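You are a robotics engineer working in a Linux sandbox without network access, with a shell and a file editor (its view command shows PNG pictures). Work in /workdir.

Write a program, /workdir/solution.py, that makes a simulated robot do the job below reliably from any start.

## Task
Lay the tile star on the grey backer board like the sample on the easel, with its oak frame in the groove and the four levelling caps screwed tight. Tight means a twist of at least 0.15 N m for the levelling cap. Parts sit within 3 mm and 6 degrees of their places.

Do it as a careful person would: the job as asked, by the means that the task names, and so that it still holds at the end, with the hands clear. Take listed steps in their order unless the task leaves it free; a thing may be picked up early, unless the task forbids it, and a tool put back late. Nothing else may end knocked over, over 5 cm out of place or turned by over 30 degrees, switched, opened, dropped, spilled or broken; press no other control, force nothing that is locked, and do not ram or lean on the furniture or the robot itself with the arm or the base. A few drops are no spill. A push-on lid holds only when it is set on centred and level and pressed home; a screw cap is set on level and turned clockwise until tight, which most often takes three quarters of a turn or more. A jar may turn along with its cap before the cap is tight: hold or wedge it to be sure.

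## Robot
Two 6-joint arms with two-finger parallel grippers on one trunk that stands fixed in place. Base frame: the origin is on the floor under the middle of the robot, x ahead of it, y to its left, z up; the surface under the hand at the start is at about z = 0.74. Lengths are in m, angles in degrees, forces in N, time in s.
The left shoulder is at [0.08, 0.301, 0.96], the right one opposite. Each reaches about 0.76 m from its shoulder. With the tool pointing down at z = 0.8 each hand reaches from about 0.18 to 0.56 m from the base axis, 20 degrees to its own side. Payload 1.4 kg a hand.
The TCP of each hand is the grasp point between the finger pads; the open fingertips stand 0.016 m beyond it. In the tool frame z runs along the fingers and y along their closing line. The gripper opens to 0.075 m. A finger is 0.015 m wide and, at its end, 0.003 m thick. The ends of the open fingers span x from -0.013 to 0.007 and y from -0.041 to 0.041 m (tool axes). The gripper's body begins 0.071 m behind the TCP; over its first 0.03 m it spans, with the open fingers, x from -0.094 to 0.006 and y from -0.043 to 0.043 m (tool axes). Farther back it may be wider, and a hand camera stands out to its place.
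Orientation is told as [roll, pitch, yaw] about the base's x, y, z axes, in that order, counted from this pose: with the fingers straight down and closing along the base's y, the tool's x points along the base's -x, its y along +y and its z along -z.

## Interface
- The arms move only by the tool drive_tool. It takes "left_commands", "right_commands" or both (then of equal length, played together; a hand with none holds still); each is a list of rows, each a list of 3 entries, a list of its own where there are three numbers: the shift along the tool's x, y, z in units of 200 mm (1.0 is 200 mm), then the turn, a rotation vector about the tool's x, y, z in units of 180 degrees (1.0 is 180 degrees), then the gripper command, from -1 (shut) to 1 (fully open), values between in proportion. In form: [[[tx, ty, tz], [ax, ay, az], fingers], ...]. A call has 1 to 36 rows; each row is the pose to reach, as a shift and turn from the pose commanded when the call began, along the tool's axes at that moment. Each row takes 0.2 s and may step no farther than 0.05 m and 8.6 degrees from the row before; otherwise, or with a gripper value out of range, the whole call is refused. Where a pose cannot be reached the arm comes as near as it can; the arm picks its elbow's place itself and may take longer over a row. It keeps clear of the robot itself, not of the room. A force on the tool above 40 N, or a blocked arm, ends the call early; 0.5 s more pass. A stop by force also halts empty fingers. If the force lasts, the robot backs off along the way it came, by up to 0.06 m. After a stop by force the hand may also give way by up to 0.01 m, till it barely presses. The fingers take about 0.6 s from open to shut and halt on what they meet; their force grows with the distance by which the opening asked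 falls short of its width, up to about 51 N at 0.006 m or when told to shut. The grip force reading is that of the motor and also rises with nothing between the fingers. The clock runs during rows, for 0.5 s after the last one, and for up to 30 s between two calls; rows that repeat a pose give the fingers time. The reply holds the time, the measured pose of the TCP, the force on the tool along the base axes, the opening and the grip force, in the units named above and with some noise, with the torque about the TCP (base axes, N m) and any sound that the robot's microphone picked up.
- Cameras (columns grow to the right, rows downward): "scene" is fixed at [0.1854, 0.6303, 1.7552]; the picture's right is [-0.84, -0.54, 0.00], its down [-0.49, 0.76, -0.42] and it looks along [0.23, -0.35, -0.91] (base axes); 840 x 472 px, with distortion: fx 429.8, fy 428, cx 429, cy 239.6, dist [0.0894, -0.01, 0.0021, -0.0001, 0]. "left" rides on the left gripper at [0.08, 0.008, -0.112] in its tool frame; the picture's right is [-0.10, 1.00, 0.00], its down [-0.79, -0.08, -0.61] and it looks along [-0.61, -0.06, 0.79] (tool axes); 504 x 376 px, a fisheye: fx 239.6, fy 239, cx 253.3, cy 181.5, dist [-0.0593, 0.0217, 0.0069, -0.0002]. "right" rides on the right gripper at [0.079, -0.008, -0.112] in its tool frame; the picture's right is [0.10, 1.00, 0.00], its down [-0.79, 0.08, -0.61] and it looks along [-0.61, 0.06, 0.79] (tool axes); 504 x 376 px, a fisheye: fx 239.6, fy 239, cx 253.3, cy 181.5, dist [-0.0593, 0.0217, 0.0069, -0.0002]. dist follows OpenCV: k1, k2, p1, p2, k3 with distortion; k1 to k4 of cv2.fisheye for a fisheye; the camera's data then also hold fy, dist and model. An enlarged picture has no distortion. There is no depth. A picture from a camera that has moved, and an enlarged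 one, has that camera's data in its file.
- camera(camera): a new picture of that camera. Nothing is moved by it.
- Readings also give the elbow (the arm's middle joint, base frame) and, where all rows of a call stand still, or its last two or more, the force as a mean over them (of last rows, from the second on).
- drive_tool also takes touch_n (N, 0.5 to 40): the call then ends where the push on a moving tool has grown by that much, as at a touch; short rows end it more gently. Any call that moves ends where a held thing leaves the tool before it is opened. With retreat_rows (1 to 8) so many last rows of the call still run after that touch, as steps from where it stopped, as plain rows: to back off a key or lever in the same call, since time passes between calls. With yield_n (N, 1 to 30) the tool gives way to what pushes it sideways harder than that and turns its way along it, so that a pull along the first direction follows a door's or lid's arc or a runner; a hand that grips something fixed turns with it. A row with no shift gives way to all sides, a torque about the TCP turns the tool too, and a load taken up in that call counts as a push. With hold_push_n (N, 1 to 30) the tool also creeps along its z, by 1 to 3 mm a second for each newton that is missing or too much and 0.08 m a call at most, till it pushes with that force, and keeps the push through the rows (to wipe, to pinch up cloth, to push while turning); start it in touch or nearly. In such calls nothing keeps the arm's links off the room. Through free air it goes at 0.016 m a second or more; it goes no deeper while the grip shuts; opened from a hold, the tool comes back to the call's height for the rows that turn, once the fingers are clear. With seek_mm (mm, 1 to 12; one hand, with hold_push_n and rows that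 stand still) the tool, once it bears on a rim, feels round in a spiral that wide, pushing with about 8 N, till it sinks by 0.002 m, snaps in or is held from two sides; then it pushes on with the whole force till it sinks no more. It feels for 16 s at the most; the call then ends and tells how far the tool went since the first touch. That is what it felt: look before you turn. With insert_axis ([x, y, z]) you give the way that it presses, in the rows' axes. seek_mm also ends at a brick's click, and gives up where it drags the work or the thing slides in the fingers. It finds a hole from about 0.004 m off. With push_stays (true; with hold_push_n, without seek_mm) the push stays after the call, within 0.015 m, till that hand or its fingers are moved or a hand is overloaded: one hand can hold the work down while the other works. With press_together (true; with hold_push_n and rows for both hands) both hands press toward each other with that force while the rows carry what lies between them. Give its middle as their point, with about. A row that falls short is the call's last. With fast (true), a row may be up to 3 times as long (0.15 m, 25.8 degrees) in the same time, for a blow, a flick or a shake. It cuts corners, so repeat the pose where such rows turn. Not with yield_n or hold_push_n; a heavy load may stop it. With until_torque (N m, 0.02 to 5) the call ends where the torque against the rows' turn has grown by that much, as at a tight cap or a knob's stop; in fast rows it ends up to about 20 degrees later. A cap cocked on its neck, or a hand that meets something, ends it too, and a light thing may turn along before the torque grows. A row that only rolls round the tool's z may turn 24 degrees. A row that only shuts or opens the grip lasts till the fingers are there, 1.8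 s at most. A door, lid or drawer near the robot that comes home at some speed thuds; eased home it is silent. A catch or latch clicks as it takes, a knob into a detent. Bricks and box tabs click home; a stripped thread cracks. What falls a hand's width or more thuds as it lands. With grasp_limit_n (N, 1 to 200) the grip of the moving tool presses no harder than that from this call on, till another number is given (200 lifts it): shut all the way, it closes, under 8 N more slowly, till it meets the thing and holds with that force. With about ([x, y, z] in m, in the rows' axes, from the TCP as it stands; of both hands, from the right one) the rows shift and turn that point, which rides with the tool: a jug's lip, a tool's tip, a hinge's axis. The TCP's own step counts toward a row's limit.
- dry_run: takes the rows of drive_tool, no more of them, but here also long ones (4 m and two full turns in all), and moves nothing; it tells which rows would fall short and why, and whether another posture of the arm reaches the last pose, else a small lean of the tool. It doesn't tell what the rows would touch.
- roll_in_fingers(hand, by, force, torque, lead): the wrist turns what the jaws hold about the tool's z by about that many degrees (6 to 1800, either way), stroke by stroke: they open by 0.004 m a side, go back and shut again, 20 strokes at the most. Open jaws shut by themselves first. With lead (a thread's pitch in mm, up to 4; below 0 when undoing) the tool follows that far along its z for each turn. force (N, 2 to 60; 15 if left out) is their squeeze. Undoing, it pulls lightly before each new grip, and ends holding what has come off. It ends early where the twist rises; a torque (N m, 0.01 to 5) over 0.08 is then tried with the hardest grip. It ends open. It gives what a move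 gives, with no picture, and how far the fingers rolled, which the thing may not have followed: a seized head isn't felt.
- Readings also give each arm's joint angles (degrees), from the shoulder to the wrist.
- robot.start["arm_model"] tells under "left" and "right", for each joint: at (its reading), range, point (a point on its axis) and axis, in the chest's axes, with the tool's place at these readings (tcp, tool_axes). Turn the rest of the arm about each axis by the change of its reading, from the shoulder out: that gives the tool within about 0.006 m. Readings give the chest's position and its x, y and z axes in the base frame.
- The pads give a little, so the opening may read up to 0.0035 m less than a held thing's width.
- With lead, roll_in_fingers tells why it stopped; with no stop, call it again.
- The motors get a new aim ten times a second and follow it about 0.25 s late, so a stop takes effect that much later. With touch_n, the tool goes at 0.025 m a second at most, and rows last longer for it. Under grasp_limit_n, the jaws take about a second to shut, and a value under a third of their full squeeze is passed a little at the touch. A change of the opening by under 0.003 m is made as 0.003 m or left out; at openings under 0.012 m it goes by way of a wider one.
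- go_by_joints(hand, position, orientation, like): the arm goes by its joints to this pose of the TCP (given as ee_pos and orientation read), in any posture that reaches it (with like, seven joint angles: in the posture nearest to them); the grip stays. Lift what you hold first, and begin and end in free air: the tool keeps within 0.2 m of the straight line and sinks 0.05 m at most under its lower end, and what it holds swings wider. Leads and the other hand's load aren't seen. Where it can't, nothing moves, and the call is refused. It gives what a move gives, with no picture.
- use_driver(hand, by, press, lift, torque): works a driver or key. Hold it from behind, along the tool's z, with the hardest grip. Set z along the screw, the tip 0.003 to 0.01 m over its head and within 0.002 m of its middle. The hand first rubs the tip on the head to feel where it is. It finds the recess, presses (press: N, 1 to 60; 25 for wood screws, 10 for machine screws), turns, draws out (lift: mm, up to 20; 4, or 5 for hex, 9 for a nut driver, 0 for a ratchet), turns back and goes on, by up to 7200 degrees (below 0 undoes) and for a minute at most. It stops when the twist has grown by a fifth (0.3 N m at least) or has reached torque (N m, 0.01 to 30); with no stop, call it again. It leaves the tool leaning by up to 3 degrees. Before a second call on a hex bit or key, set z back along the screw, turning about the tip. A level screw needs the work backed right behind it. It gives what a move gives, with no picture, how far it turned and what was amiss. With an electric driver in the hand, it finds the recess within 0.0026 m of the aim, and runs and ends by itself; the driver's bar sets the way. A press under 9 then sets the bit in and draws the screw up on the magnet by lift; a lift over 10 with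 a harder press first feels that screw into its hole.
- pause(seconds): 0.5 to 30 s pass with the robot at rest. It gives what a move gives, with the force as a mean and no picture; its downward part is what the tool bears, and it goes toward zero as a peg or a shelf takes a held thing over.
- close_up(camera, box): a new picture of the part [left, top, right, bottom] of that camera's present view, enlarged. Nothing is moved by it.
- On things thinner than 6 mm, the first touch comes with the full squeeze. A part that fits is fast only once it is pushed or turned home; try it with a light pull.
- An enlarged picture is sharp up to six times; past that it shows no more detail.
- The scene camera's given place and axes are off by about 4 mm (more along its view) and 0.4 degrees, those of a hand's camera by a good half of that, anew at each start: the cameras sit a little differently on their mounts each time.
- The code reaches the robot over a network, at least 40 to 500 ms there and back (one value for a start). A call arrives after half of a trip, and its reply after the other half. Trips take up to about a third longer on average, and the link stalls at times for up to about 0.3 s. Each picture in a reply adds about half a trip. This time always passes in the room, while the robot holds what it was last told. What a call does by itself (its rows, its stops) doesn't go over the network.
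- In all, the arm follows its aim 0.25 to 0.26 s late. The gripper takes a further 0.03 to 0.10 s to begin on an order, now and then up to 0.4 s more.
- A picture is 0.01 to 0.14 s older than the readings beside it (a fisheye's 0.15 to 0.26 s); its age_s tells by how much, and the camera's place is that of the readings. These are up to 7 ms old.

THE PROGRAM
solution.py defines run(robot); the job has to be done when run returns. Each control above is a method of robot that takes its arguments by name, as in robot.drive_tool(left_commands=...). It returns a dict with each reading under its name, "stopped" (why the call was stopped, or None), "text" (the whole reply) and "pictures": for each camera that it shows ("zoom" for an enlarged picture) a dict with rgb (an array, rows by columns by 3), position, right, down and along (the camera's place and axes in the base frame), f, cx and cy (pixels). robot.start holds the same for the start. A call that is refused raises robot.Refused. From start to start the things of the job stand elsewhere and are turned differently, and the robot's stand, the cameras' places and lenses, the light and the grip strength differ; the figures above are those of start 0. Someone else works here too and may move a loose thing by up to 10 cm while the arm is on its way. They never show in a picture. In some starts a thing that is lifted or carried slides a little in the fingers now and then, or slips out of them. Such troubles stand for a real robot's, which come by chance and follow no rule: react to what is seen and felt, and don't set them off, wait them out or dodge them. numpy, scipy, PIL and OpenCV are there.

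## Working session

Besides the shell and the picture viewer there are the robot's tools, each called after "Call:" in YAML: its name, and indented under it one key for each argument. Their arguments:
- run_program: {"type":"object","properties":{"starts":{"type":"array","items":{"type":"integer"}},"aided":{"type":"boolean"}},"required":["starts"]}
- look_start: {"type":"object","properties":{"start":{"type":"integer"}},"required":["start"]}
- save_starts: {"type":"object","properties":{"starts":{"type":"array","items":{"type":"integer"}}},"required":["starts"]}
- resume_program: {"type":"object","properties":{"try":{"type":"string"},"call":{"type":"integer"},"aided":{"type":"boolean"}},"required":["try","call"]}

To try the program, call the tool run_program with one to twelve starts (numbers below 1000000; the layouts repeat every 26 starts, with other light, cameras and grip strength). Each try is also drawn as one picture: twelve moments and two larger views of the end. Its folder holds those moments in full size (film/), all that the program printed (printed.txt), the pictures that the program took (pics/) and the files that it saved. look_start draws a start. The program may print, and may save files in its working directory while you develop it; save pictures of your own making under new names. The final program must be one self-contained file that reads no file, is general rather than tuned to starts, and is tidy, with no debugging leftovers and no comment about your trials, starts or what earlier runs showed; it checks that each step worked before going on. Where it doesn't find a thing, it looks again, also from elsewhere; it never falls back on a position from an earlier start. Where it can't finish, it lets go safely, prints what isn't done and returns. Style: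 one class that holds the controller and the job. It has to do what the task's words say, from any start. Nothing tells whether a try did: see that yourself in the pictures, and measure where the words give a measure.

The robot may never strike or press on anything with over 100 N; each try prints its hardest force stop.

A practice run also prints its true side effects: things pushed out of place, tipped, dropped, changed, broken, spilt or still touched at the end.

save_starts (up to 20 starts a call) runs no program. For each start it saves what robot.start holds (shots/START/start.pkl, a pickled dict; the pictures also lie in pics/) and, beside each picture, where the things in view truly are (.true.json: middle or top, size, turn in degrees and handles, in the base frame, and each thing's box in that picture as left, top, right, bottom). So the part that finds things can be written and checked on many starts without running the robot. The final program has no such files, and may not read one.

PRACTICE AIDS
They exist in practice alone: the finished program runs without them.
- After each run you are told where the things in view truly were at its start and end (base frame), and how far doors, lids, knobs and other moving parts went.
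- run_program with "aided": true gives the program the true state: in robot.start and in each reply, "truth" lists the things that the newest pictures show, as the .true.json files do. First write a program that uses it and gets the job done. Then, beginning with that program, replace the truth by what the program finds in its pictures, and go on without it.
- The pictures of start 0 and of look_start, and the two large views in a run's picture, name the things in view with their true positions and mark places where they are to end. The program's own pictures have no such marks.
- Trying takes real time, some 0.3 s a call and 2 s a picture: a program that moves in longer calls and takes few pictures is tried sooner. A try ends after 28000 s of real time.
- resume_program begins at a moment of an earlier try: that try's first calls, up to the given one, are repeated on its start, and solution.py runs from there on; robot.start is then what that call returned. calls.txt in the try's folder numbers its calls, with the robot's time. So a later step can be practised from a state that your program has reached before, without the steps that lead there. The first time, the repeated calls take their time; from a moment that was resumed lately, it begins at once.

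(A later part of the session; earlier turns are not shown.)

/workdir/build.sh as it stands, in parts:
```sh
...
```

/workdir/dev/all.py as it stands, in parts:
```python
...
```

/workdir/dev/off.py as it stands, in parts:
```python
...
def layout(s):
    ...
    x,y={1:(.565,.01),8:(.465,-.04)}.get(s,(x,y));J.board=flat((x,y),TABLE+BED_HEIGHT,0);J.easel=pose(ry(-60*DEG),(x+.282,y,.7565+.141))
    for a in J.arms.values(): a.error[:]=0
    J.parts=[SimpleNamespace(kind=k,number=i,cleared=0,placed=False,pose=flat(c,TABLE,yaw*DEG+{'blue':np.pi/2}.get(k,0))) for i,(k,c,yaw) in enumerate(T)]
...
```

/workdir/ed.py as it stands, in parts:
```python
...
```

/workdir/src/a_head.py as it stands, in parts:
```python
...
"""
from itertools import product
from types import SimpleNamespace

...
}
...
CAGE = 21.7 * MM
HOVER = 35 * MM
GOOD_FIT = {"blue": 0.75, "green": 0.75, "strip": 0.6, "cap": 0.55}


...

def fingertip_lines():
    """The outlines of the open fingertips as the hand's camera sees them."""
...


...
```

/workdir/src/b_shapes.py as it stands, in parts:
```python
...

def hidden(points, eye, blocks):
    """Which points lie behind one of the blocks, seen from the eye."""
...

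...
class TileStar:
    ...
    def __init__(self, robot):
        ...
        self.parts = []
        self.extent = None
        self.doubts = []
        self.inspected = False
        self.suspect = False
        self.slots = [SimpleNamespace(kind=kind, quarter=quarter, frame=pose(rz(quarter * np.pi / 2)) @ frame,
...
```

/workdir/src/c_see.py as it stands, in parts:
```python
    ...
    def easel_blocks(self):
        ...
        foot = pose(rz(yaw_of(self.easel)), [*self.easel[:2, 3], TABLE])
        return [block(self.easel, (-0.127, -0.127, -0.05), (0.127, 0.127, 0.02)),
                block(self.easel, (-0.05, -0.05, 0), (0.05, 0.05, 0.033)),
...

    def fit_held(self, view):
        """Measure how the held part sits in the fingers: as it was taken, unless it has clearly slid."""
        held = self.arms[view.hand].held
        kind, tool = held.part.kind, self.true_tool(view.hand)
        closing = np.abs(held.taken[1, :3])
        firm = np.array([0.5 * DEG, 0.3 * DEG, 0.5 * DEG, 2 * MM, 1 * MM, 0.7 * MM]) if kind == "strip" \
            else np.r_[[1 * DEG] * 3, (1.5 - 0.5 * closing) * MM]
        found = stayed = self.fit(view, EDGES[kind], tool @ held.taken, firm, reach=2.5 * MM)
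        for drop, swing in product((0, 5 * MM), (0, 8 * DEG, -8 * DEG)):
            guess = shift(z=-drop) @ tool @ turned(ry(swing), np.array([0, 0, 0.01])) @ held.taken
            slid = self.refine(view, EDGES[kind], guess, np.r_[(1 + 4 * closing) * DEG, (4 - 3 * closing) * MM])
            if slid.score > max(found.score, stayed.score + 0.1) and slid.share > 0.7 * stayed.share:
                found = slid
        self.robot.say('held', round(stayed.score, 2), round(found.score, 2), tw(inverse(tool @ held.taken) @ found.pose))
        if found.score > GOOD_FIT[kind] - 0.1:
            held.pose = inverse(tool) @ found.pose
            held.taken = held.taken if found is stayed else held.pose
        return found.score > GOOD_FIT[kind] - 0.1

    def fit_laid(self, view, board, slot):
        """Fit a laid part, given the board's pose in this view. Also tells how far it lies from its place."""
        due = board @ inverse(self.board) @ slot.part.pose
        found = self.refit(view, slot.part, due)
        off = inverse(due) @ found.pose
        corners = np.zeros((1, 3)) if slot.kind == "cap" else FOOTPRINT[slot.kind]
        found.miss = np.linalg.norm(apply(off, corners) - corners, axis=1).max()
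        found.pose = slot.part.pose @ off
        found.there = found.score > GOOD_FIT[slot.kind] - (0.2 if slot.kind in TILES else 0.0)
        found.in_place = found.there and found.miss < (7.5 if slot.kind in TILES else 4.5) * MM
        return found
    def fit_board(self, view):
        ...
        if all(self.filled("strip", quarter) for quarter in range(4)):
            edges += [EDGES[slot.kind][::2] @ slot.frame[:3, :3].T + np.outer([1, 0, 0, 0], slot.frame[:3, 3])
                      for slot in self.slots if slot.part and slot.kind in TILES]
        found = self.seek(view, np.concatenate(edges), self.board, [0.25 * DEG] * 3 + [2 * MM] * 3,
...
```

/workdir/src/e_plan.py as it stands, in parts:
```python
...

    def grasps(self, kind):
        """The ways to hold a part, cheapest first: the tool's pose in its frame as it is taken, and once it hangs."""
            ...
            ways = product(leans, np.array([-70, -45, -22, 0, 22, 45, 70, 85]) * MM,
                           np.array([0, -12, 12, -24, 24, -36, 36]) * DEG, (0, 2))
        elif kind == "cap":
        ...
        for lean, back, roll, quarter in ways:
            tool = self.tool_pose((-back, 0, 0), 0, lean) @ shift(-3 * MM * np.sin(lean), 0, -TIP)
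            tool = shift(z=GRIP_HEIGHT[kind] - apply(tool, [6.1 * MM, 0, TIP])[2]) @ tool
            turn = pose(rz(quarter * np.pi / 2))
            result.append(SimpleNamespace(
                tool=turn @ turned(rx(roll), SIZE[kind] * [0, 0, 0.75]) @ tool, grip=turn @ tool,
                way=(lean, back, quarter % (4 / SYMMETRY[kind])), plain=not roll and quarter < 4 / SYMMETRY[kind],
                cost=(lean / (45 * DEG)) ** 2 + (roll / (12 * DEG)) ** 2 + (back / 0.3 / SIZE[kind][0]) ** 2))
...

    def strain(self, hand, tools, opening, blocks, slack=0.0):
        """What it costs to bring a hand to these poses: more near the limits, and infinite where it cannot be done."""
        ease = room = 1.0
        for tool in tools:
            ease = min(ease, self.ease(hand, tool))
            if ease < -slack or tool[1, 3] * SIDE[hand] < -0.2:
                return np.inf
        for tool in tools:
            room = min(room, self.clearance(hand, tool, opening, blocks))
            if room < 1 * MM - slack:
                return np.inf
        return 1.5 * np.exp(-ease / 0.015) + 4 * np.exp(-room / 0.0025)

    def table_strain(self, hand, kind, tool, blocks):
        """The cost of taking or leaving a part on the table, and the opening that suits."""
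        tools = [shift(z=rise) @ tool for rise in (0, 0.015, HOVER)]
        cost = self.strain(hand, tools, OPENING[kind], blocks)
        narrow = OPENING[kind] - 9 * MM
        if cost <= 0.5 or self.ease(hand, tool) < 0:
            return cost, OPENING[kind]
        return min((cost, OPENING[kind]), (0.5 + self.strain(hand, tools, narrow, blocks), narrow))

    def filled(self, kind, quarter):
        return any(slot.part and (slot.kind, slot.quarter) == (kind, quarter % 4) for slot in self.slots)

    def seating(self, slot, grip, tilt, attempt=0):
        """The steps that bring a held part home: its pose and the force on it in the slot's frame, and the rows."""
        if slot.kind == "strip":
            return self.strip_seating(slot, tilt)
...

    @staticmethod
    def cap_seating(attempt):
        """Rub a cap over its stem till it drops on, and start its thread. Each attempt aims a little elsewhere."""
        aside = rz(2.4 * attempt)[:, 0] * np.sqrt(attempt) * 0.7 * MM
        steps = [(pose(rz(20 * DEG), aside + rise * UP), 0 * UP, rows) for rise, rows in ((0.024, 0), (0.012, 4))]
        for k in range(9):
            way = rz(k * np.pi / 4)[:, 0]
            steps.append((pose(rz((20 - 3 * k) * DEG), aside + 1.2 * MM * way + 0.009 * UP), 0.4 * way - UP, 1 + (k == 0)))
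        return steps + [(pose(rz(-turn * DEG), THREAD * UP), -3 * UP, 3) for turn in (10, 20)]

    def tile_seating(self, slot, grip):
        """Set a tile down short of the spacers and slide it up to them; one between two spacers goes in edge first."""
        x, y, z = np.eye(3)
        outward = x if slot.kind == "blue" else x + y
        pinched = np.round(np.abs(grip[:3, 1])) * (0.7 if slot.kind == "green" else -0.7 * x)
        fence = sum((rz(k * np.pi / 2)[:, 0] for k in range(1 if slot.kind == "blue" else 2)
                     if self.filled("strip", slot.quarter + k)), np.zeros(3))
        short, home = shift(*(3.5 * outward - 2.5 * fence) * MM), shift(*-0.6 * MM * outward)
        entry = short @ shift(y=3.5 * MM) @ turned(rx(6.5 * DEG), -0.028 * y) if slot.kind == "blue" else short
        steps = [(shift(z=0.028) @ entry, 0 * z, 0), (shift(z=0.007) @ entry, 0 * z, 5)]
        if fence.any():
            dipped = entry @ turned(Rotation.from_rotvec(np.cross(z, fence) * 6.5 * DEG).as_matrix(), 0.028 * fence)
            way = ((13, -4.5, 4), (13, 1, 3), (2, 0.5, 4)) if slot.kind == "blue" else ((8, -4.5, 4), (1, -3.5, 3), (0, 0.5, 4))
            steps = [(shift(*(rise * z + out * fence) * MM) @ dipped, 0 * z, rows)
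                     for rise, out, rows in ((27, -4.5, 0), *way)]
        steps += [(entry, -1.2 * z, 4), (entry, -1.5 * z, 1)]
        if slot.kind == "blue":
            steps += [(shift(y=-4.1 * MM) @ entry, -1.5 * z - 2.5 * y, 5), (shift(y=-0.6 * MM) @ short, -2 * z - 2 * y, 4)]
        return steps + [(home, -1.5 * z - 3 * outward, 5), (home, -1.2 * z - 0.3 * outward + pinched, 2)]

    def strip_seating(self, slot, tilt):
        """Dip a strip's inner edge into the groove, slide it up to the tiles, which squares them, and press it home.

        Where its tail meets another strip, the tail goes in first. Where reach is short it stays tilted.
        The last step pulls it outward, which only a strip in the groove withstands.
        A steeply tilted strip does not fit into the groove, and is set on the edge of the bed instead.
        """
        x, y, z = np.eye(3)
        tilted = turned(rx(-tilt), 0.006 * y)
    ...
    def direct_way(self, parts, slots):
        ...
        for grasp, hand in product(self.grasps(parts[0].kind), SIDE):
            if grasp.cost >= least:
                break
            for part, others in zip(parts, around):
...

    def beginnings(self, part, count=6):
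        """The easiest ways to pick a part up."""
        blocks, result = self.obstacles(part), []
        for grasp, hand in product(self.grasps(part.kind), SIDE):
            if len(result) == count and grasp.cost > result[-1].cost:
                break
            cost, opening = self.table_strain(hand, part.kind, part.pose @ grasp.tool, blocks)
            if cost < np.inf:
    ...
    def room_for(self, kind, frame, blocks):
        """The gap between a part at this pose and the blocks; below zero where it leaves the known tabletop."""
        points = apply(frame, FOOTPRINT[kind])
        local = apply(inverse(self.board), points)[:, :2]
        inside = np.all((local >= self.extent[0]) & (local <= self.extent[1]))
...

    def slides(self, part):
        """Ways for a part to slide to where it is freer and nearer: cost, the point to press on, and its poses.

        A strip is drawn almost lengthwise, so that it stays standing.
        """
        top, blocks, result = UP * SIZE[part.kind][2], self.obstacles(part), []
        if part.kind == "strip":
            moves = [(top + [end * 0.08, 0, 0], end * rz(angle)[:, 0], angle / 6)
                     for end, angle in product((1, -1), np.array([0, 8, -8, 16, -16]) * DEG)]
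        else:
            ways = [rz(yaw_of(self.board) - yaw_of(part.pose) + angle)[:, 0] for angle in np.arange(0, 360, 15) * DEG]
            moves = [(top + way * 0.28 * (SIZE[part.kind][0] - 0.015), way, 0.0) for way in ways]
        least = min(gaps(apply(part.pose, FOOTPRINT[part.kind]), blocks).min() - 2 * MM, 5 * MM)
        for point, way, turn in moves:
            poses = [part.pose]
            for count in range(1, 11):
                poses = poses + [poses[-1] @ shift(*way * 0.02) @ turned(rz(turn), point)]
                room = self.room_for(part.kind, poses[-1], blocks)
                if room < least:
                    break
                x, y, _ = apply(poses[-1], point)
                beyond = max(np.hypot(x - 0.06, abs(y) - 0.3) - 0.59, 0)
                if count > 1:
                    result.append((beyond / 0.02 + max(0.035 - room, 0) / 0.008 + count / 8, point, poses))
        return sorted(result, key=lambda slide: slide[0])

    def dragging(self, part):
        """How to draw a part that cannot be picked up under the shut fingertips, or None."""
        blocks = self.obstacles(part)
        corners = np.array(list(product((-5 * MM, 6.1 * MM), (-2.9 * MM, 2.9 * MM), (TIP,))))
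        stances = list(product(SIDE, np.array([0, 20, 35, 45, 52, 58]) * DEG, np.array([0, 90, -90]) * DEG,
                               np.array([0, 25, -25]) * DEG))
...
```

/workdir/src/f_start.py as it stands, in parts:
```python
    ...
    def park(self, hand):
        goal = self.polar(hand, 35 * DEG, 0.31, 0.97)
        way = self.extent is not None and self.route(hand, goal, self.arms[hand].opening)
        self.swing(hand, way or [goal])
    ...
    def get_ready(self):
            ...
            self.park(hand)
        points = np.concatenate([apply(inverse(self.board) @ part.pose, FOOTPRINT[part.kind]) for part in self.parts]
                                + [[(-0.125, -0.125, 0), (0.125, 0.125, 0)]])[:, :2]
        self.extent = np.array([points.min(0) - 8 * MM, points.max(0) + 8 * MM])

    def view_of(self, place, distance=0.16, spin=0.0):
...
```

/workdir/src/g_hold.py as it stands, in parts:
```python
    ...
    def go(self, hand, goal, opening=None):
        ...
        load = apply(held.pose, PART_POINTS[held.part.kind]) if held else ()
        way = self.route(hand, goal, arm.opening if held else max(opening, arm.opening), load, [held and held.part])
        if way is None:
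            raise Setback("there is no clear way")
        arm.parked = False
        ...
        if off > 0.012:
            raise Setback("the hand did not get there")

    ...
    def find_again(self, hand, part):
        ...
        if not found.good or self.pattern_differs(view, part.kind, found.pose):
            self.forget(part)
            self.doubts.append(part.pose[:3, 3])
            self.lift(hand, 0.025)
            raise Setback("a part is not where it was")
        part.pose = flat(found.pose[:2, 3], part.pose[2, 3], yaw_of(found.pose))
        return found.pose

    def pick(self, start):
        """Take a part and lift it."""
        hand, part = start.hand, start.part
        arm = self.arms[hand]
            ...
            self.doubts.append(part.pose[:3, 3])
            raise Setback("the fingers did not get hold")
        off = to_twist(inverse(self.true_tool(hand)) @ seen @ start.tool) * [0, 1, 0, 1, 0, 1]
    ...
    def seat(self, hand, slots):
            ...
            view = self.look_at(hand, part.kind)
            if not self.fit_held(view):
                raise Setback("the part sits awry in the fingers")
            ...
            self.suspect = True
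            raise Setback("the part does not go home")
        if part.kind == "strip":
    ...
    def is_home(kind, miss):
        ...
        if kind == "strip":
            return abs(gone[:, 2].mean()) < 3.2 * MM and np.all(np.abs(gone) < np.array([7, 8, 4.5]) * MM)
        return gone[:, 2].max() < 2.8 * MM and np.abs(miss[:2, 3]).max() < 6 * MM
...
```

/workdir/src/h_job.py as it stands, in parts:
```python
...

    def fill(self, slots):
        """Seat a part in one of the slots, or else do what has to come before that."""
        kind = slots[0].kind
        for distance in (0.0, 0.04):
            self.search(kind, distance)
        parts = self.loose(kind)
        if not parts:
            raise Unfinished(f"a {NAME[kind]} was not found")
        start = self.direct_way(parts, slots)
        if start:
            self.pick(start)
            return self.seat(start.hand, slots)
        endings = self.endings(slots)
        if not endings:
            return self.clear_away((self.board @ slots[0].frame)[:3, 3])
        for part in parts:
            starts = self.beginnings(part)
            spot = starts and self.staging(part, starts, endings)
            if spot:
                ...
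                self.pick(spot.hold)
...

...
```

View /workdir/v/a.png

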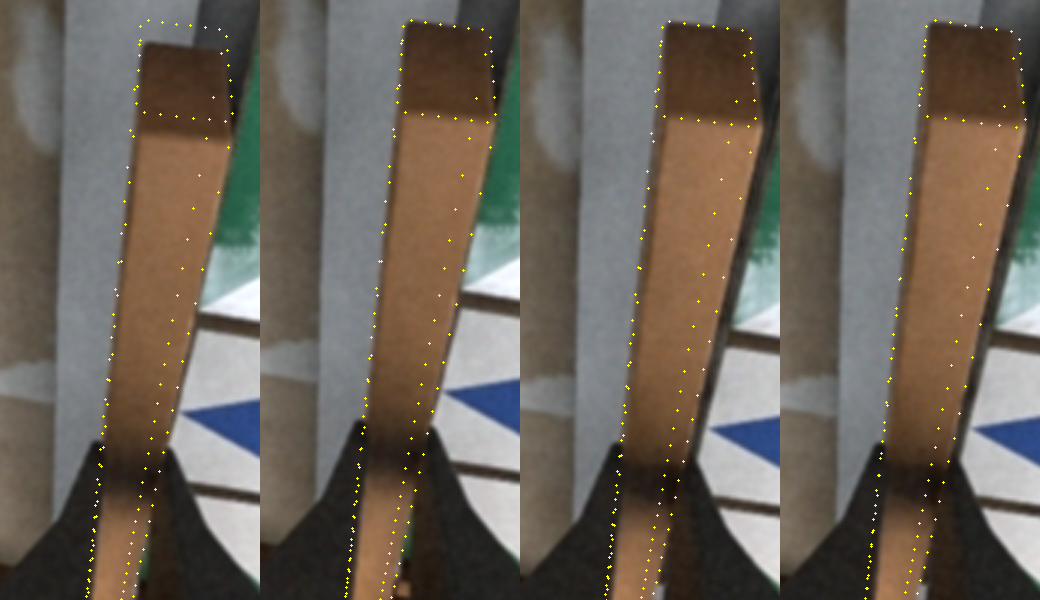

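```bash
cd /workdir && cp -r src src_bak1 && cat > /tmp/e.py <<'EOF'
import sys;sys.path.insert(0,'/workdir')
from ed import *
sub('b_shapes.py',"        self.doubts = []\n","        self.doubts = []\n        self.failures = []\n")
sub('b_shapes.py','''def hidden(''','''def middle_of(kind, frame):
    return apply(frame, SIZE[kind] * [0, 0, 0.5])


def hidden(''')
sub('a_head.py',"HOVER = 35 * MM\n","HOVER = 35 * MM\nAWKWARD = 6.0\n")
sub('a_head.py','''def fingertip_lines():''','''def moved_edges(frame, edges):
    return edges @ frame[:3, :3].T + np.outer([1, 0, 0, 0], frame[:3, 3])


def fingertip_lines():''')
sub('c_see.py','''            edges += [EDGES[slot.kind][::2] @ slot.frame[:3, :3].T + np.outer([1, 0, 0, 0], slot.frame[:3, 3])
                      for slot in self.slots if slot.part and slot.kind in TILES]''','''            edges += [moved_edges(slot.frame, EDGES[slot.kind][::2])
                      for slot in self.slots if slot.part and slot.kind in TILES]''')
meth('c_see.py','fit_held','''
    def fit_held(self, view):
        """Measure how the held part sits in the fingers: as it was taken, unless it has clearly slid.

        A picture says little about how deep a strip sits, so that is only tried in steps.
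        """
        held = self.arms[view.hand].held
        kind, tool = held.part.kind, self.true_tool(view.hand)
        pads = shift(*apply(inverse(held.taken), [0, 0, 0.01]))
        edges, taken = moved_edges(inverse(pads), EDGES[kind]), tool @ held.taken @ pads
        closing = np.abs(held.taken[1, :3])
        firm = np.r_[[1 * DEG] * 3, (1.5 - 0.5 * closing) * MM]
        loose = np.r_[(1 + 4 * closing) * DEG, (4 - 3 * closing) * MM]
        if kind == "strip":
            firm, loose[5] = np.array([0.5 * DEG, 0.3 * DEG, 0.5 * DEG, 2 * MM, 1 * MM, 0.2 * MM]), 0.05 * MM
        found = stayed = self.fit(view, edges, taken, firm, reach=2.5 * MM)
        for drop, swing in product((0, 5 * MM), (0, 8 * DEG, -8 * DEG)):
            guess = shift(z=-drop) @ tool @ turned(ry(swing), np.array([0, 0, 0.01])) @ held.taken @ pads
            slid = self.refine(view, edges, guess, loose)
            slid.score -= 0.1 + 10 * drop
            if slid.score > found.score and slid.share > 0.7 * stayed.share:
                found = slid
        self.robot.say('held', round(stayed.score, 2), round(found.score, 2), tw(inverse(taken) @ found.pose))
        good = found.score > GOOD_FIT[kind] - (0.1 if found is stayed else 0.2)
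        if good:
            held.pose = inverse(tool) @ found.pose @ inverse(pads)
            held.taken = held.taken if found is stayed else held.pose
        return good
''')
sub('c_see.py','''        return [block(self.easel, (-0.127, -0.127, -0.05), (0.127, 0.127, 0.02)),''','''        return [block(self.easel, (-0.129, -0.131, -0.05), (0.129, 0.131, 0.023)),''')
sub('c_see.py','''                    self.forget(part)

    def forget(''','''                    self.forget(part)
        self.widen_extent()

    def widen_extent(self):
        """The tabletop is known to reach as far as things have stood on it."""
        points = [apply(inverse(self.board) @ part.pose, PART_POINTS[part.kind])[:, :2] for part in self.parts]
        points = np.concatenate([self.extent] + [each + rim for each in points for rim in (-8 * MM, 8 * MM)])
        self.extent = np.array([points.min(0), points.max(0)])

    def forget(''')
sub('b_shapes.py',"        self.extent = None\n","        self.extent = np.array([(-0.125, -0.125), (0.125, 0.125)])\n")
sub('f_start.py',"way = self.extent is not None and self.route(","way = self.parts and self.route(")
sub('f_start.py','''        points = np.concatenate([apply(inverse(self.board) @ part.pose, FOOTPRINT[part.kind]) for part in self.parts]
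                                + [[(-0.125, -0.125, 0), (0.125, 0.125, 0)]])[:, :2]
        self.extent = np.array([points.min(0) - 8 * MM, points.max(0) + 8 * MM])
''','''        self.widen_extent()
''')
# planning
sub('e_plan.py',"np.array([0, -12, 12, -24, 24, -36, 36]) * DEG","np.array([0, -12, 12, -24, 24, -36, 36, -45, 45]) * DEG")
sub('e_plan.py','''            result.append(SimpleNamespace(
                tool=turn @ turned(rx(roll), SIZE[kind] * [0, 0, 0.75]) @ tool, grip=turn @ tool,
''','''            deeper = shift(z=-max(abs(roll) / (6 * DEG) - 4, 0) * MM)
            result.append(SimpleNamespace(
                tool=turn @ turned(rx(roll), SIZE[kind] * [0, 0, 0.75]) @ deeper @ tool, grip=turn @ tool, roll=roll,
''')
meth('e_plan.py','strain','''
    def strain(self, hand, tools, opening, blocks, slack=0.0):
        """What it costs to bring a hand to these poses, or infinity. Tight spots and past failures cost more."""
        ease = room = 1.0
        for tool in tools:
            ease = min(ease, self.ease(hand, tool))
            if ease < -slack or tool[1, 3] * SIDE[hand] < -0.2:
                return np.inf
        for tool in tools:
            room = min(room, self.clearance(hand, tool, opening, blocks))
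            if room < 1 * MM - slack:
                return np.inf
        failed = self.failed_at(hand, tools)
        if failed > 2:
            return np.inf
        return 1.5 * np.exp(-ease / 0.015) + 5 * np.exp(-ease / 0.004) + 4 * np.exp(-room / 0.0025) + 2.5 * failed

    def failed_at(self, hand, tools):
        """How often something has gone wrong with this hand at about one of these poses."""
        return sum(other == hand and any(np.linalg.norm((tool - where)[:3, 3]) < 0.015
                                         and np.linalg.norm((tool - where)[:3, :3]) < 0.17 for tool in tools)
                   for other, where in self.failures)

    def failure(self, hand, tool, reason):
        """A setback that counts against a tool pose in the plans to come."""
        self.failures.append((hand, tool))
        return Setback(reason)
''')
sub('e_plan.py',"            if grasp.cost >= least:\n","            if grasp.cost >= least or abs(grasp.roll) > 30 * DEG:\n")
sub('e_plan.py',"        points = apply(frame, FOOTPRINT[kind])\n        local","        points = apply(frame, PART_POINTS[kind])\n        local")
meth('e_plan.py','slides','''
    def slides(self, part):
        """Ways for a part to slide to where it is freer and nearer, the best first.

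        Each gives its cost, the direction into the face that is pushed, a point on that face, and the part's moves.
        A strip goes lengthwise, or swings round by one end, at which it may topple.
        """
        points, middle = apply(part.pose, PART_POINTS[part.kind]), middle_of(part.kind, part.pose)
        blocks, along, moves, result = self.obstacles(part), rz(yaw_of(part.pose))[:, 0], [], []
        faces, slants = {"strip": (2, [0]), "cap": (24, [0])}.get(part.kind, (4, [0, 0.3, -0.3]))
        for angle, slant in product(np.arange(faces) * 2 * np.pi / faces, slants):
            moves.append((3 * abs(slant), rz(angle) @ along, rz(angle + slant) @ along, middle, None))
        for end, side in product((1, -1), repeat=2) if part.kind == "strip" else ():
            across = side * np.cross(UP, along)
            moves.append((5, across, across, middle + 0.085 * end * along,
                          turned(rz(0.16 * end * side), middle - 0.04 * end * along)))
        least = min(gaps(points, blocks).min() - 2 * MM, 5 * MM)
        for cost, inward, way, point, turn in moves:
            point = point - way * ((middle - points) @ inward).max() / (way @ inward)
            steps = [np.eye(4)]
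            for count in range(1, 11):
                steps = steps + [(shift(*way * 0.02) if turn is None else turn) @ steps[-1]]
                room = self.room_for(part.kind, steps[-1] @ part.pose, blocks)
                if room < least:
                    break
                x, y, _ = apply(steps[-1], points).T
                beyond = max(np.hypot(x - 0.06, np.abs(y) - 0.3).min() - 0.57, 0)
                if count > 1:
                    result.append((cost + beyond / 0.02 + max(0.035 - room, 0) / 0.008 + count / 8, inward, point, steps))
        return sorted(result, key=lambda slide: slide[0])
''')
meth('e_plan.py','dragging','''
    def pushing(self, part):
        """How to push a part with the shut fingers, which glide on the table or else hook over its top; or None."""
        blocks, heights = self.obstacles(part), apply(part.pose, PART_POINTS[part.kind])[:, 2]
        lows = [heights.min() + 1.5 * MM] + [heights.max() - 8 * MM] * int(np.ptp(heights) > 0.015)
        stances = list(product(SIDE, np.array([0, 20, 35, 45, 52, 58, 64]) * DEG, np.array([0, 90, -90]) * DEG,
                               np.array([0, 22, -22]) * DEG, lows))
        best, least = None, np.inf
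        for cost, inward, point, steps in self.slides(part):
            if cost + 1 > least:
                break
            track = [point - 6 * MM * inward] + [apply(step, point) for step in steps[1:]]
            for hand, lean, spin, yaw, low in stances:
                turn = rz(self.bearing(hand, point) + yaw) @ ry(-lean) @ rz(spin) @ DOWN
                fingers = FINGER_POINTS[:, :3] @ turn.T
                rise = fingers[:, 2] - fingers[:, 2].min()
                lead = np.where(low + rise < heights.max(), fingers @ inward, -1)
                touch = fingers[lead > lead.max() - 0.5 * MM].mean(0)
                tools = [pose(turn, np.r_[(place - touch)[:2], low - fingers[:, 2].min()]) for place in track]
                total = cost + (lean / (60 * DEG)) ** 2 + (lead.max() - lead[rise < 3 * MM].max()) / 0.02
                total += (low > lows[0]) + 2 * (inward @ turn[:, 0] < -0.3)
                if total < least:
                    total += self.strain(hand, [tools[0], shift(z=0.025) @ tools[0], *tools[:0:-2]], 0.0, blocks)
                if total < least:
                    best, least = SimpleNamespace(hand=hand, part=part, tools=tools[:6], move=steps[:6][-1],
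                                                  gliding=low == lows[0], cost=total), total
        return best
''')
# handling
sub('g_hold.py','''        way = self.route(hand, goal, arm.opening if held else max(opening, arm.opening), load, [held and held.part])
        if way is None:
            raise Setback("there is no clear way")''','''        way = self.route(hand, goal, arm.opening if held else opening, load, [held and held.part])
        if way is None:
            raise self.failure(hand, goal, "there is no clear way")''')
sub('g_hold.py','''raise Setback("the hand did not get there")''','''raise self.failure(hand, goal, "the hand did not get there")''')
sub('g_hold.py','''raise Setback("the fingers did not get hold")''','''raise self.failure(hand, part.pose @ start.tool, "the fingers did not get hold")''')
sub('g_hold.py','''raise Setback("the part does not go home")''','''raise self.failure(hand, steps[0][0] @ grip, "the part does not go home")''')
sub('g_hold.py','''abs(gone[:, 2].mean()) < 3.2 * MM and np.all(np.abs(gone) < np.array([7, 8, 4.5]) * MM)''',
 '''abs(gone[:, 1].mean()) < 5.5 * MM and np.all(np.abs(gone) < np.array([7, 8, 6]) * MM)''')
meth('g_hold.py','drag','''
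    def push(self, way):
        """Push a part along with the shut fingers."""
        hand, part = way.hand, way.part
        self.go(hand, shift(z=0.025) @ way.tools[0], 0.0)
        found = self.refit(self.look_at(hand, part.kind), part)
        self.robot.say('push', round(found.score, 2), round(found.share, 2), tw(inverse(part.pose) @ found.pose))
        if found.share > 0.4 and not found.good:
            self.doubts.append(part.pose[:3, 3])
            raise self.failure(hand, way.tools[0], "a part is not where it was")
        off = shift(*(found.pose - part.pose)[:3, 3] * (found.share > 0.4))
        tips = [off @ tool @ shift(z=TIP) for tool in way.tools]
        down = -1.2 * UP * way.gliding
        steps = [(shift(z=0.008) @ tips[0], 0 * UP, 4), (tips[0], down, 5)]
        steps += [(second, 0.8 * unit((second - first)[:3, 3]) + down, 5) for first, second in zip(tips, tips[1:])]
        self.bear(hand, shift(z=-TIP), steps + [(tips[-1], down, 1), (0.7 * tips[-1] + 0.3 * tips[-2], 0 * UP, 3)])
        self.failures.append((hand, way.tools[0]))
        part.pose = way.move @ part.pose
        self.doubts.append(part.pose[:3, 3])
        self.lift(hand)
''')
meth('h_job.py','fill','''
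    def fill(self, slots):
        """Seat a part in one of the slots, or else do what has to come before that."""
        kind = slots[0].kind
        for distance in (0.0, 0.04):
            self.search(kind, distance)
        parts = self.loose(kind)
        if not parts:
            raise Unfinished(f"a {NAME[kind]} was not found")
        bearable = np.inf if kind == "strip" else AWKWARD
        if not any(start.cost < bearable for part in parts for start in self.beginnings(part, 1)):
            if self.push_one(parts):
                return
        start = self.direct_way(parts, slots)
        if start:
            self.pick(start)
            return self.seat(start.hand, slots)
        endings = self.endings(slots)
        if not endings:
            return self.clear_away((self.board @ slots[0].frame)[:3, 3])
        for part in parts:
            starts = self.beginnings(part)
            spot = starts and self.staging(part, starts, endings)
            if spot:
                self.robot.say('STAGE', part.kind, part.pose[:2, 3], spot.frame[:2, 3], round(spot.cost, 1))
                self.pick(spot.hold)
                return self.put_down(spot.hold.hand, spot)
        if not self.push_one(parts):
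            self.clear_away(parts[0].pose[:3, 3], parts[0])

    def push_one(self, parts):
        """Push one of the parts to where it is easier to take. Tells whether there was a way to."""
        way = min(filter(None, map(self.pushing, parts)), key=lambda option: option.cost, default=None)
        if way:
            self.robot.say('DRAG', way.part.kind, way.part.pose[:2, 3], (way.move @ way.part.pose)[:2, 3], way.hand, way.gliding, round(np.arccos(-way.tools[0][2, 2]) / DEG), round(way.cost, 1))
            self.push(way)
        return way is not None
''')
EOF
python3 /tmp/e.py && sed -i 's/def drag(w): w.part.pose=w.poses\[-1\]/def drag(w): w.part.pose=w.move@w.part.pose/; s/J.drag,/J.push,/; s/f.({a\[-2\]},{a\[-1\]}). if/f"({a[2].round(2)}>{a[3].round(2)} {a[4][0]} {a[5]:d} {a[-2]},{a[-1]})" if/' t28.py && python3 - <<'EOF'
s=open('/workdir/t28.py').read()
import re
s=re.sub(r"    J.robot.say=lambda.*\n","    J.robot.say=lambda *a:out.append(f'{a[0]}-{a[1]}'+(f'({a[2].round(2)}>{a[3].round(2)} {a[4][0]} {int(a[5])} {a[-2]},{a[-1]})' if a[0]=='DRAG' else ''))\n",s)
open('/workdir/t28.py','w').write(s)
EOF
OMP_NUM_THREADS=1 timeout 570 python3 t28.py 1 2 4 5 7 13 14 19 21 22
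```

```text
1 x515 55s b2 b1 b3 DRAG-blue([ 0.67 -0.01]>[ 0.67 -0.05] l 1 45,8.7) DRAG-blue([ 0.67 -0.05]>[ 0.67 -0.01] r 1 35,9.0) DRAG-blue([ 0.67 -0.01]>[ 0.67 -0.05] l 1 45,8.7) DRAG-blue([ 0.67 -0.05]>[ 0.67 -0.01] r 1 35,9.0) DRAG-blue([ 0.67 -0.01]>[ 0.67 -0.05] l 1 45,8.7) DRAG-blue([ 0.67 -0.05]>[ 0.67 -0.01] r 1 35,9.0) DRAG-blue([ 0.67 -0.01]>[ 0.67 -0.05] l 1 45,8.7) DRAG-blue([ 0.67 -0.05]>[ 0.67 -0.01] r 1 35,9.0) DRAG-blue([ 0.67 -0.01]>[ 0.67 -0.05] l 1 45,8.7) DRAG-blue([ 0.67 -0.05]>[ 0.67 -0.01] r 1 35,9.0) DRAG-blue([ 0.67 -0.01]>[ 0.67 -0.05] l 1 45,8.7) DRAG-blue([ 0.67 -0.05]>[ 0.67 -0.01] r 1 35,9.0) DRAG-blue([ 0.67 -0.01]>[ 0.67 -0.05] l 1 45,8.7) DRAG-blue([ 0.67 -0.05]>[ 0.67 -0.01] r 1 35,9.0) DRAG-blue([ 0.67 -0.01]>[ 0.67 -0.05] l 1 45,8.7) DRAG-blue([ 0.67 -0.05]>[ 0.67 -0.01] r 1 35,9.0) DRAG-blue([ 0.67 -0.01]>[ 0.67 -0.05] l 1 45,8.7) DRAG-blue([ 0.67 -0.05]>[ 0.67 -0.01] r 1 35,9.0) DRAG-blue([ 0.67 -0.01]>[ 0.67 -0.05] l 1 45,8.7) DRAG-blue([ 0.67 -0.05]>[ 0.67 -0.01] r 1 35,9.0) DRAG-blue([ 0.67 -0.01]>[ 0.67 -0.05] l 1 45,8.7) DRAG-blue([ 0.67 -0.05]>[ 0.67 -0.01] r 1 35,9.0) DRAG-blue([ 0.67 -0.01]>[ 0.67 -0.05] l 1 45,8.7) DRAG-blue([ 0.67 -0.05]>[ 0.67 -0.01] r 1 35,9.0) DRAG-blue([ 0.67 -0.01]>[ 0.67 -0.05] l 1 45,8.7) DRAG-blue([ 0.67 -0.05]>[ 0.67 -0.01] r 1 35,9.0) DRAG-blue([ 0.67 -0.01]>[ 0.67 -0.05] l 1 45,8.7) DRAG-blue([ 0.67 -0.05]>[ 0.67 -0.01] r 1 35,9.0) DRAG-blue([ 0.67 -0.01]>[ 0.67 -0.05] l 1 45,8.7) DRAG-blue([ 0.67 -0.05]>[ 0.67 -0.01] r 1 35,9.0) DRAG-blue([ 0.67 -0.01]>[ 0.67 -0.05] l 1 45,8.7) DRAG-blue([ 0.67 -0.05]>[ 0.67 -0.01] r 1 35,9.0) DRAG-blue([ 0.67 -0.01]>[ 0.67 -0.05] l 1 45,8.7) DRAG-blue([ 0.67 -0.05]>[ 0.67 -0.01] r 1 35,9.0) DRAG-blue([ 0.67 -0.01]>[ 0.67 -0.05] l 1 45,8.7) DRAG-blue([ 0.67 -0.05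]>[ 0.67 -0.01] r 1 35,9.0) DRAG-blue([ 0.67 -0.01]>[ 0.67 -0.05] l 1 45,8.7) DRAG-blue([ 0.67 -0.05]>[ 0.67 -0.01] r 1 35,9.0) DRAG-blue([ 0.67 -0.01]>[ 0.67 -0.05] l 1 45,8.7) DRAG-blue([ 0.67 -0.05]>[ 0.67 -0.01] r 1 35,9.0) DRAG-blue([ 0.67 -0.01]>[ 0.67 -0.05] l 1 45,8.7) DRAG-blue([ 0.67 -0.05]>[ 0.67 -0.01] r 1 35,9.0) LOOP
2 x465 44s b2 b1 STAGE-blue b3 CLEAR-strip CLEAR-strip CLEAR-strip CLEAR-cap CLEAR-strip CLEAR-cap CLEAR-strip CLEAR-cap CLEAR-green CLEAR-cap FAIL there is no way to get at a part or at its place
4 x565 50s s0/19[4] b3 b2 b1 STAGE-blue b0 g2 g3 STAGE-green g1 DRAG-green([ 0.76 -0.36]>[ 0.72 -0.45] r 1 52,6.7) STAGE-green g0[3] s3 s2 s1 c3 c0 c1 DRAG-cap([0.78 0.2 ]>[0.78 0.17] l 1 58,10.0) DRAG-cap([0.78 0.17]>[0.78 0.13] l 0 64,10.7) DRAG-cap([0.78 0.13]>[0.78 0.09] l 0 64,14.0) FAIL there is no way to get at a part or at its place
5 x565 44s s0/19[5] b3 b2 b1 STAGE-blue b0 g2 g1 g3 STAGE-green g0[3] s3[4] STAGE-strip s2 CLEAR-cap CLEAR-cap CLEAR-cap CLEAR-cap CLEAR-cap CLEAR-cap CLEAR-cap CLEAR-cap FAIL there is no way to get at a part or at its place
7 x515 21s b2 b1 b3 DRAG-blue([ 0.67 -0.07]>[ 0.67 -0.11] r 1 45,8.3) DRAG-blue([ 0.67 -0.11]>[ 0.67 -0.17] r 1 35,6.7) b0 g2 g1 g3 g0 s0/8[4] s3 s2 STAGE-strip s1 c3 c0 c1 c2
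13 x515 31s b2 b3 b1 b0 g2 g1 g3 STAGE-green g0 s0/8 s3 s2 s1 c0 c3 c2 FAIL there is no way to get at a part or at its place
14 x515 31s b2 b3 b1 DRAG-blue([0.75 0.17]>[0.75 0.13] l 1 52,6.9) DRAG-blue([0.75 0.13]>[0.75 0.09] l 1 52,11.2) CLEAR-strip CLEAR-strip CLEAR-cap CLEAR-strip CLEAR-strip CLEAR-cap CLEAR-cap CLEAR-cap FAIL there is no way to get at a part or at its place
19 x415 33s b2 b1 b0 b3 g2 g1 g3 g0 s0 s3 s2 DRAG-strip([0.6  0.02]>[0.6  0.06] r 1 35,5.4) DRAG-strip([0.6  0.06]>[0.6 0.1] r 1 20,6.0) DRAG-strip([0.6 0.1]>[0.6  0.14] r 1 35,6.5) STAGE-strip s1 c0 c3 c2 c1
21 x465 14s b2 b1 b3 DRAG-blue([0.73 0.14]>[0.72 0.2 ] l 1 52,6.7) DRAG-blue([0.72 0.2 ]>[0.66 0.28] l 1 45,3.4) b0 g2 g1 g3 g0 s0 s3 s2 s1 c3 c0 c1 c2
22 x465 17s b2 b1 b3 b0 g2 g1 g3 g0 s0 s3 s2 STAGE-strip s1 c0 c3 c2 c1
```

```bash
cd /workdir && grep -c "def pushing" src/e_plan.py && cat > t46.py <<'EOF'
from t43 import *
J=lay(2);h='left'
for a in J.arms.values(): a.error[BASE]=[0.008,0,0]
# farthest fingertip radius for each stance
for low in (1.5,14):
  for spin in (0,45,-45,90,-90,110,-110):
    row=[]
    for lean in (45,52,58,62,66,70):
        turn=ry(-lean*DEG)@rz(spin*DEG)@DOWN;F=FINGER_POINTS[:,:3]@turn.T;k=F[:,2].argmin();best=0
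        for r in np.arange(.66,.8,.002):
            T=pose(turn,np.array([.06+r,.3,TABLE+low*MM])-F[k])
            if J.ease(h,T)>0: best=r;c=J.clearance(h,T,0,[])
        row.append(f'{lean}:{best:.3f}/{c/MM:.0f}')
    print(low,spin,*row)
EOF
OMP_NUM_THREADS=1 python3 t46.py; python3 - <<'EOF'
import pickle,glob,sys
sys.path.insert(0,'/workdir')
from t41 import *
for r in ('034_start0','034_start1','034_start2','034_start3','034_start6','034_start7'):
    C=pickle.load(open(f'/workdir/runs/{r}/keep.pkl','rb'));J=rest(r,min(C));print(r,[(a.error[BASE]/MM).round(1) for a in J.arms.values()],J.board[:2,3],J.easel[:3,3]-J.board[:3,3])
EOF
```

```text
1
1.5 0 45:0.684/6 52:0.710/-2 58:0.728/-22 62:0.738/-34 66:0.748/-47 70:0.756/-60
1.5 45 45:0.692/6 52:0.716/5 58:0.732/-9 62:0.742/-21 66:0.750/-33 70:0.756/-45
1.5 -45 45:0.692/6 52:0.716/6 58:0.732/-0 62:0.742/-10 66:0.750/-20 70:0.756/-32
1.5 90 45:0.716/6 52:0.734/6 58:0.746/4 62:0.754/-2 66:0.758/-8 70:0.760/-15
1.5 -90 45:0.716/6 52:0.734/6 58:0.746/4 62:0.754/-2 66:0.758/-8 70:0.760/-15
1.5 110 45:0.724/5 52:0.742/-8 58:0.000/-8 62:0.666/-16 66:0.672/-16 70:0.676/-17
1.5 -110 45:0.724/5 52:0.742/-8 58:0.000/-8 62:0.666/-16 66:0.672/-16 70:0.676/-17
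14 0 45:0.684/19 52:0.710/10 58:0.728/-9 62:0.740/-22 66:0.750/-35 70:0.758/-47
14 45 45:0.692/19 52:0.716/18 58:0.734/3 62:0.744/-8 66:0.752/-21 70:0.760/-33
14 -45 45:0.692/19 52:0.716/19 58:0.734/12 62:0.744/3 66:0.752/-8 70:0.760/-19
14 90 45:0.716/19 52:0.736/19 58:0.748/17 62:0.756/10 66:0.760/4 70:0.764/-2
14 -90 45:0.716/19 52:0.736/19 58:0.748/17 62:0.756/10 66:0.760/4 70:0.764/-2
14 110 45:0.726/17 52:0.742/4 58:0.660/-3 62:0.668/-3 66:0.674/-4 70:0.680/-4
14 -110 45:0.726/17 52:0.742/4 58:0.660/-3 62:0.668/-3 66:0.674/-4 70:0.680/-4
034_start0 [array([ 1.3, -1.6,  0.4]), array([14.8,  1.6, -1.8])] [0.4722 0.0598] [0.2899 0.0046 0.1445]
034_start1 [array([ 4.6,  1.4, -2.8]), array([11.5, -1.4, -4.9])] [0.5125 0.0028] [ 0.2872 -0.0016  0.1449]
034_start2 [array([ 7.2, -1.6, -2. ]), array([ 8.9,  1.6, -0.2])] [ 0.4653 -0.0861] [0.2891 0.014  0.1426]
034_start3 [array([10.1, -0.6, -5.1]), array([ 5.9,  0.7, -2.5])] [ 0.4585 -0.0372] [0.2806 0.0082 0.144 ]
034_start6 [array([ 7.9, -1.2, -1. ]), array([8.1, 1.2, 0.3])] [0.57   0.0115] [0.284  0.0077 0.1447]
034_start7 [array([10.2,  1.3, -2.7]), array([ 5.9, -1.3, -0.4])] [ 0.5188 -0.039 ] [0.281  0.0037 0.1431]
```

```bash
cd /workdir && cat > /tmp/e.py <<'EOF'
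import sys;sys.path.insert(0,'/workdir')
from ed import *
sub('a_head.py',"AWKWARD = 6.0\n",'AWKWARD = {"blue": 6.0, "green": 6.0, "strip": 20.0, "cap": 6.0}\n')
sub('e_plan.py','''    def beginnings(self, part, count=6):
        """The easiest ways to pick a part up."""
        blocks, result = self.obstacles(part), []
        for grasp, hand in product(self.grasps(part.kind), SIDE):
            if len(result) == count and grasp.cost > result[-1].cost:
                break
            cost, opening = self.table_strain(hand, part.kind, part.pose @ grasp.tool, blocks)''','''    def beginnings(self, part, count=6, move=np.eye(4)):
        """The easiest ways to pick a part up, where it is or after a move."""
        blocks, result = self.obstacles(part), []
        for grasp, hand in product(self.grasps(part.kind), SIDE):
            if len(result) == count and grasp.cost > result[-1].cost:
                break
            cost, opening = self.table_strain(hand, part.kind, move @ part.pose @ grasp.tool, blocks)''')
meth('e_plan.py','slides','''
    @staticmethod
    def slides(part):
        """The ways in which a part slides: straight when pushed toward its middle, swinging when pushed at an end.

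        Each gives its cost, the direction into the face, that of the push, a point on its line, and one step.
        """
        middle, along, result = middle_of(part.kind, part.pose), rz(yaw_of(part.pose))[:, 0], []
        faces, slants = {"strip": (2, [0]), "cap": (16, [0])}.get(part.kind, (4, [0, 0.3, -0.3]))
        for angle, slant in product(np.arange(faces) * 2 * np.pi / faces, slants):
            way = rz(angle + slant) @ along
            result.append((2 * abs(slant), rz(angle) @ along, way, middle, shift(*way * 0.02)))
        quarters, off, pivot, cost = ((1, 3), 0.08, 0.08, 5) if part.kind == "strip" else (range(4), 0.017, 0.065, 1)
        for quarter, end in product(quarters, (1, -1)) if part.kind != "cap" else ():
            way = rz(quarter * np.pi / 2) @ along
            aside = end * np.cross(way, UP)
            result.append((cost, way, way, middle + off * aside,
                           turned(rz(end * 0.02 / (off + pivot)), middle - pivot * aside)))
        return result

    def pushers(self, part, inward, way, point, moves):
        """Stances in which the shut fingers glide on the table or hook over a part's top: hand, cost and tool poses."""
        points = apply(part.pose, PART_POINTS[part.kind])
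        foot, top = points[:, 2].min(), points[:, 2].max()
        for low, hand, lean, spin, yaw in product((foot + 1.5 * MM, top - 4.5 * MM), SIDE,
                                                  np.array([0, 20, 35, 45, 52, 58, 64]) * DEG,
                                                  np.array([0, 90, -90]) * DEG, np.array([0, 22, -22]) * DEG):
            turn = rz(self.bearing(hand, point) + yaw) @ ry(-lean) @ rz(spin) @ DOWN
            fingers = FINGER_POINTS[:, :3] @ turn.T
            rise = fingers[:, 2] - fingers[:, 2].min()
            lead = np.where(low + rise < top, fingers @ inward, -1)
            touch = fingers[lead > lead.max() - 0.5 * MM].mean(0)
            overhang = lead.max() - lead[rise < 1 * MM].max()
            face = point - way * ((point - points[points[:, 2] > low - 2 * MM]) @ inward).max() / (way @ inward)
            track = [face - max(7 * MM - overhang, 1 * MM) * inward] + [apply(move, face) for move in moves]
            cost = (lean / (60 * DEG)) ** 2 + overhang / 0.02 + (low - foot > 2 * MM) + 2 * (inward @ turn[:, 0] < -0.3)
            yield hand, cost, [pose(turn, np.r_[(place - touch)[:2], low - fingers[:, 2].min()]) for place in track]
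''')
meth('e_plan.py','pushing','''
    def pushing(self, part):
        """The easiest push that brings a part toward where it is easy to take, or None."""
        blocks, best, least = self.obstacles(part), None, np.inf
        gap = min(gaps(apply(part.pose, PART_POINTS[part.kind]), blocks).min() - 2 * MM, 5 * MM)
        for cost, inward, way, point, step in self.slides(part):
            moves, ends = [step], []
            while len(moves) < 12 and self.room_for(part.kind, moves[-1] @ part.pose, blocks) > gap:
                ends += [(start.cost + len(moves) / 2, len(moves)) for start in self.beginnings(part, 1, moves[-1])
                         if start.cost < AWKWARD[part.kind] - 1.5]
                if len(ends) > 1:
                    break
                moves.append(step @ moves[-1])
            if not ends:
                continue
            more, count = min(ends)
            moves = moves[:count if count < 4 else 3 if count > 5 else count]
            for hand, total, tools in self.pushers(part, inward, way, point, moves):
                total += cost + more
                if total < least:
                    total += self.strain(hand, [*tools, shift(z=0.025) @ tools[0]], 0.0, blocks)
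                if total < least:
                    best, least = SimpleNamespace(hand=hand, part=part, tools=tools, move=moves[-1], cost=total), total
        return best
''')
sub('e_plan.py',"moves = moves[:count if count < 4 else 3 if count > 5 else count]","moves = moves[:min(max(count, 2), 4)]")
sub('g_hold.py',"down = -1.2 * UP * way.gliding","down = -1.2 * UP")
sub('h_job.py','''        bearable = np.inf if kind == "strip" else AWKWARD
        if not any(start.cost < bearable for''','''        if not any(start.cost < AWKWARD[kind] for''')
sub('h_job.py',"way.hand, way.gliding,","way.hand, round((apply(way.tools[0], [0, 0, TIP])[2] - TABLE) / MM),")
sub('e_plan.py','''    def grasps(self, kind):''','''    @staticmethod
    @cache
    def grasps(kind):''')
sub('e_plan.py',"tool = self.tool_pose((-back, 0, 0), 0, lean)","tool = pose(ry(-lean) @ DOWN, (-back, 0, 0))")
sub('a_head.py',"from itertools import product\n","from functools import cache\nfrom itertools import product\n")
EOF
python3 /tmp/e.py && python3 --version && sed -i 's/for a in J.arms.values(): a.error\[:\]=0$/for a in J.arms.values(): a.error[:]=0;a.error[BASE]=[.006,0,0]/' dev/off.py && sed -i 's/for k in range(45)/for k in range(32)/' t28.py && OMP_NUM_THREADS=1 timeout 570 python3 t28.py 1 2 4 5 7 13 14 19 21 22 | sed -E 's/( [bgsc][0-3])+ / … /g'
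```

```text
Python 3.13.15
1 x515 18s … DRAG-blue([ 0.67 -0.01]>[0.67 0.07] r 8 45,6.7) DRAG-blue([0.67 0.07]>[0.68 0.11] l 4 45,4.2) STAGE-blue … STAGE-green … s0/8 … c2
2 x465 17s … b0[4] DRAG-blue([0.75 0.12]>[0.7  0.15] l 8 58,10.6) … c2
4 x565 23s s0/19[4] … STAGE-blue … STAGE-green … DRAG-green([ 0.76 -0.36]>[ 0.7  -0.33] r 8 58,6.6) STAGE-green … DRAG-cap([0.78 0.2 ]>[0.73 0.18] l 20 58,6.4) c2
5 x565 116s s0/19[4] … STAGE-blue … STAGE-green … s3[4] STAGE-strip … CLEAR-cap CLEAR-cap CLEAR-cap CLEAR-cap CLEAR-cap CLEAR-cap CLEAR-cap CLEAR-cap FAIL there is no way to get at a part or at its place
7 x515 18s … DRAG-blue([ 0.67 -0.07]>[ 0.67 -0.13] r 3 35,5.4) … s0/8 … STAGE-strip … c2
13 x515 17s … STAGE-green g0[5] s0/8 … DRAG-cap([0.76 0.18]>[0.72 0.19] l 20 58,5.7) c1
14 x515 21s … DRAG-blue([0.75 0.17]>[0.67 0.16] l 8 58,6.6) STAGE-blue … STAGE-green … s0/8[6] … c2
19 x415 29s … DRAG-strip([0.6  0.02]>[ 0.6  -0.02] l 22 45,7.7) s1[4] … c1
21 x465 15s … DRAG-blue([0.73 0.14]>[0.71 0.16] l 8 58,6.5) … c2
22 x465 20s … STAGE-strip … c2
```

```bash
cd /workdir && sed -i 's/if setbacks > 6:/if setbacks > 9:/' src/h_job.py && ./build.sh dev/all.py && echo built
```

```text
built
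```

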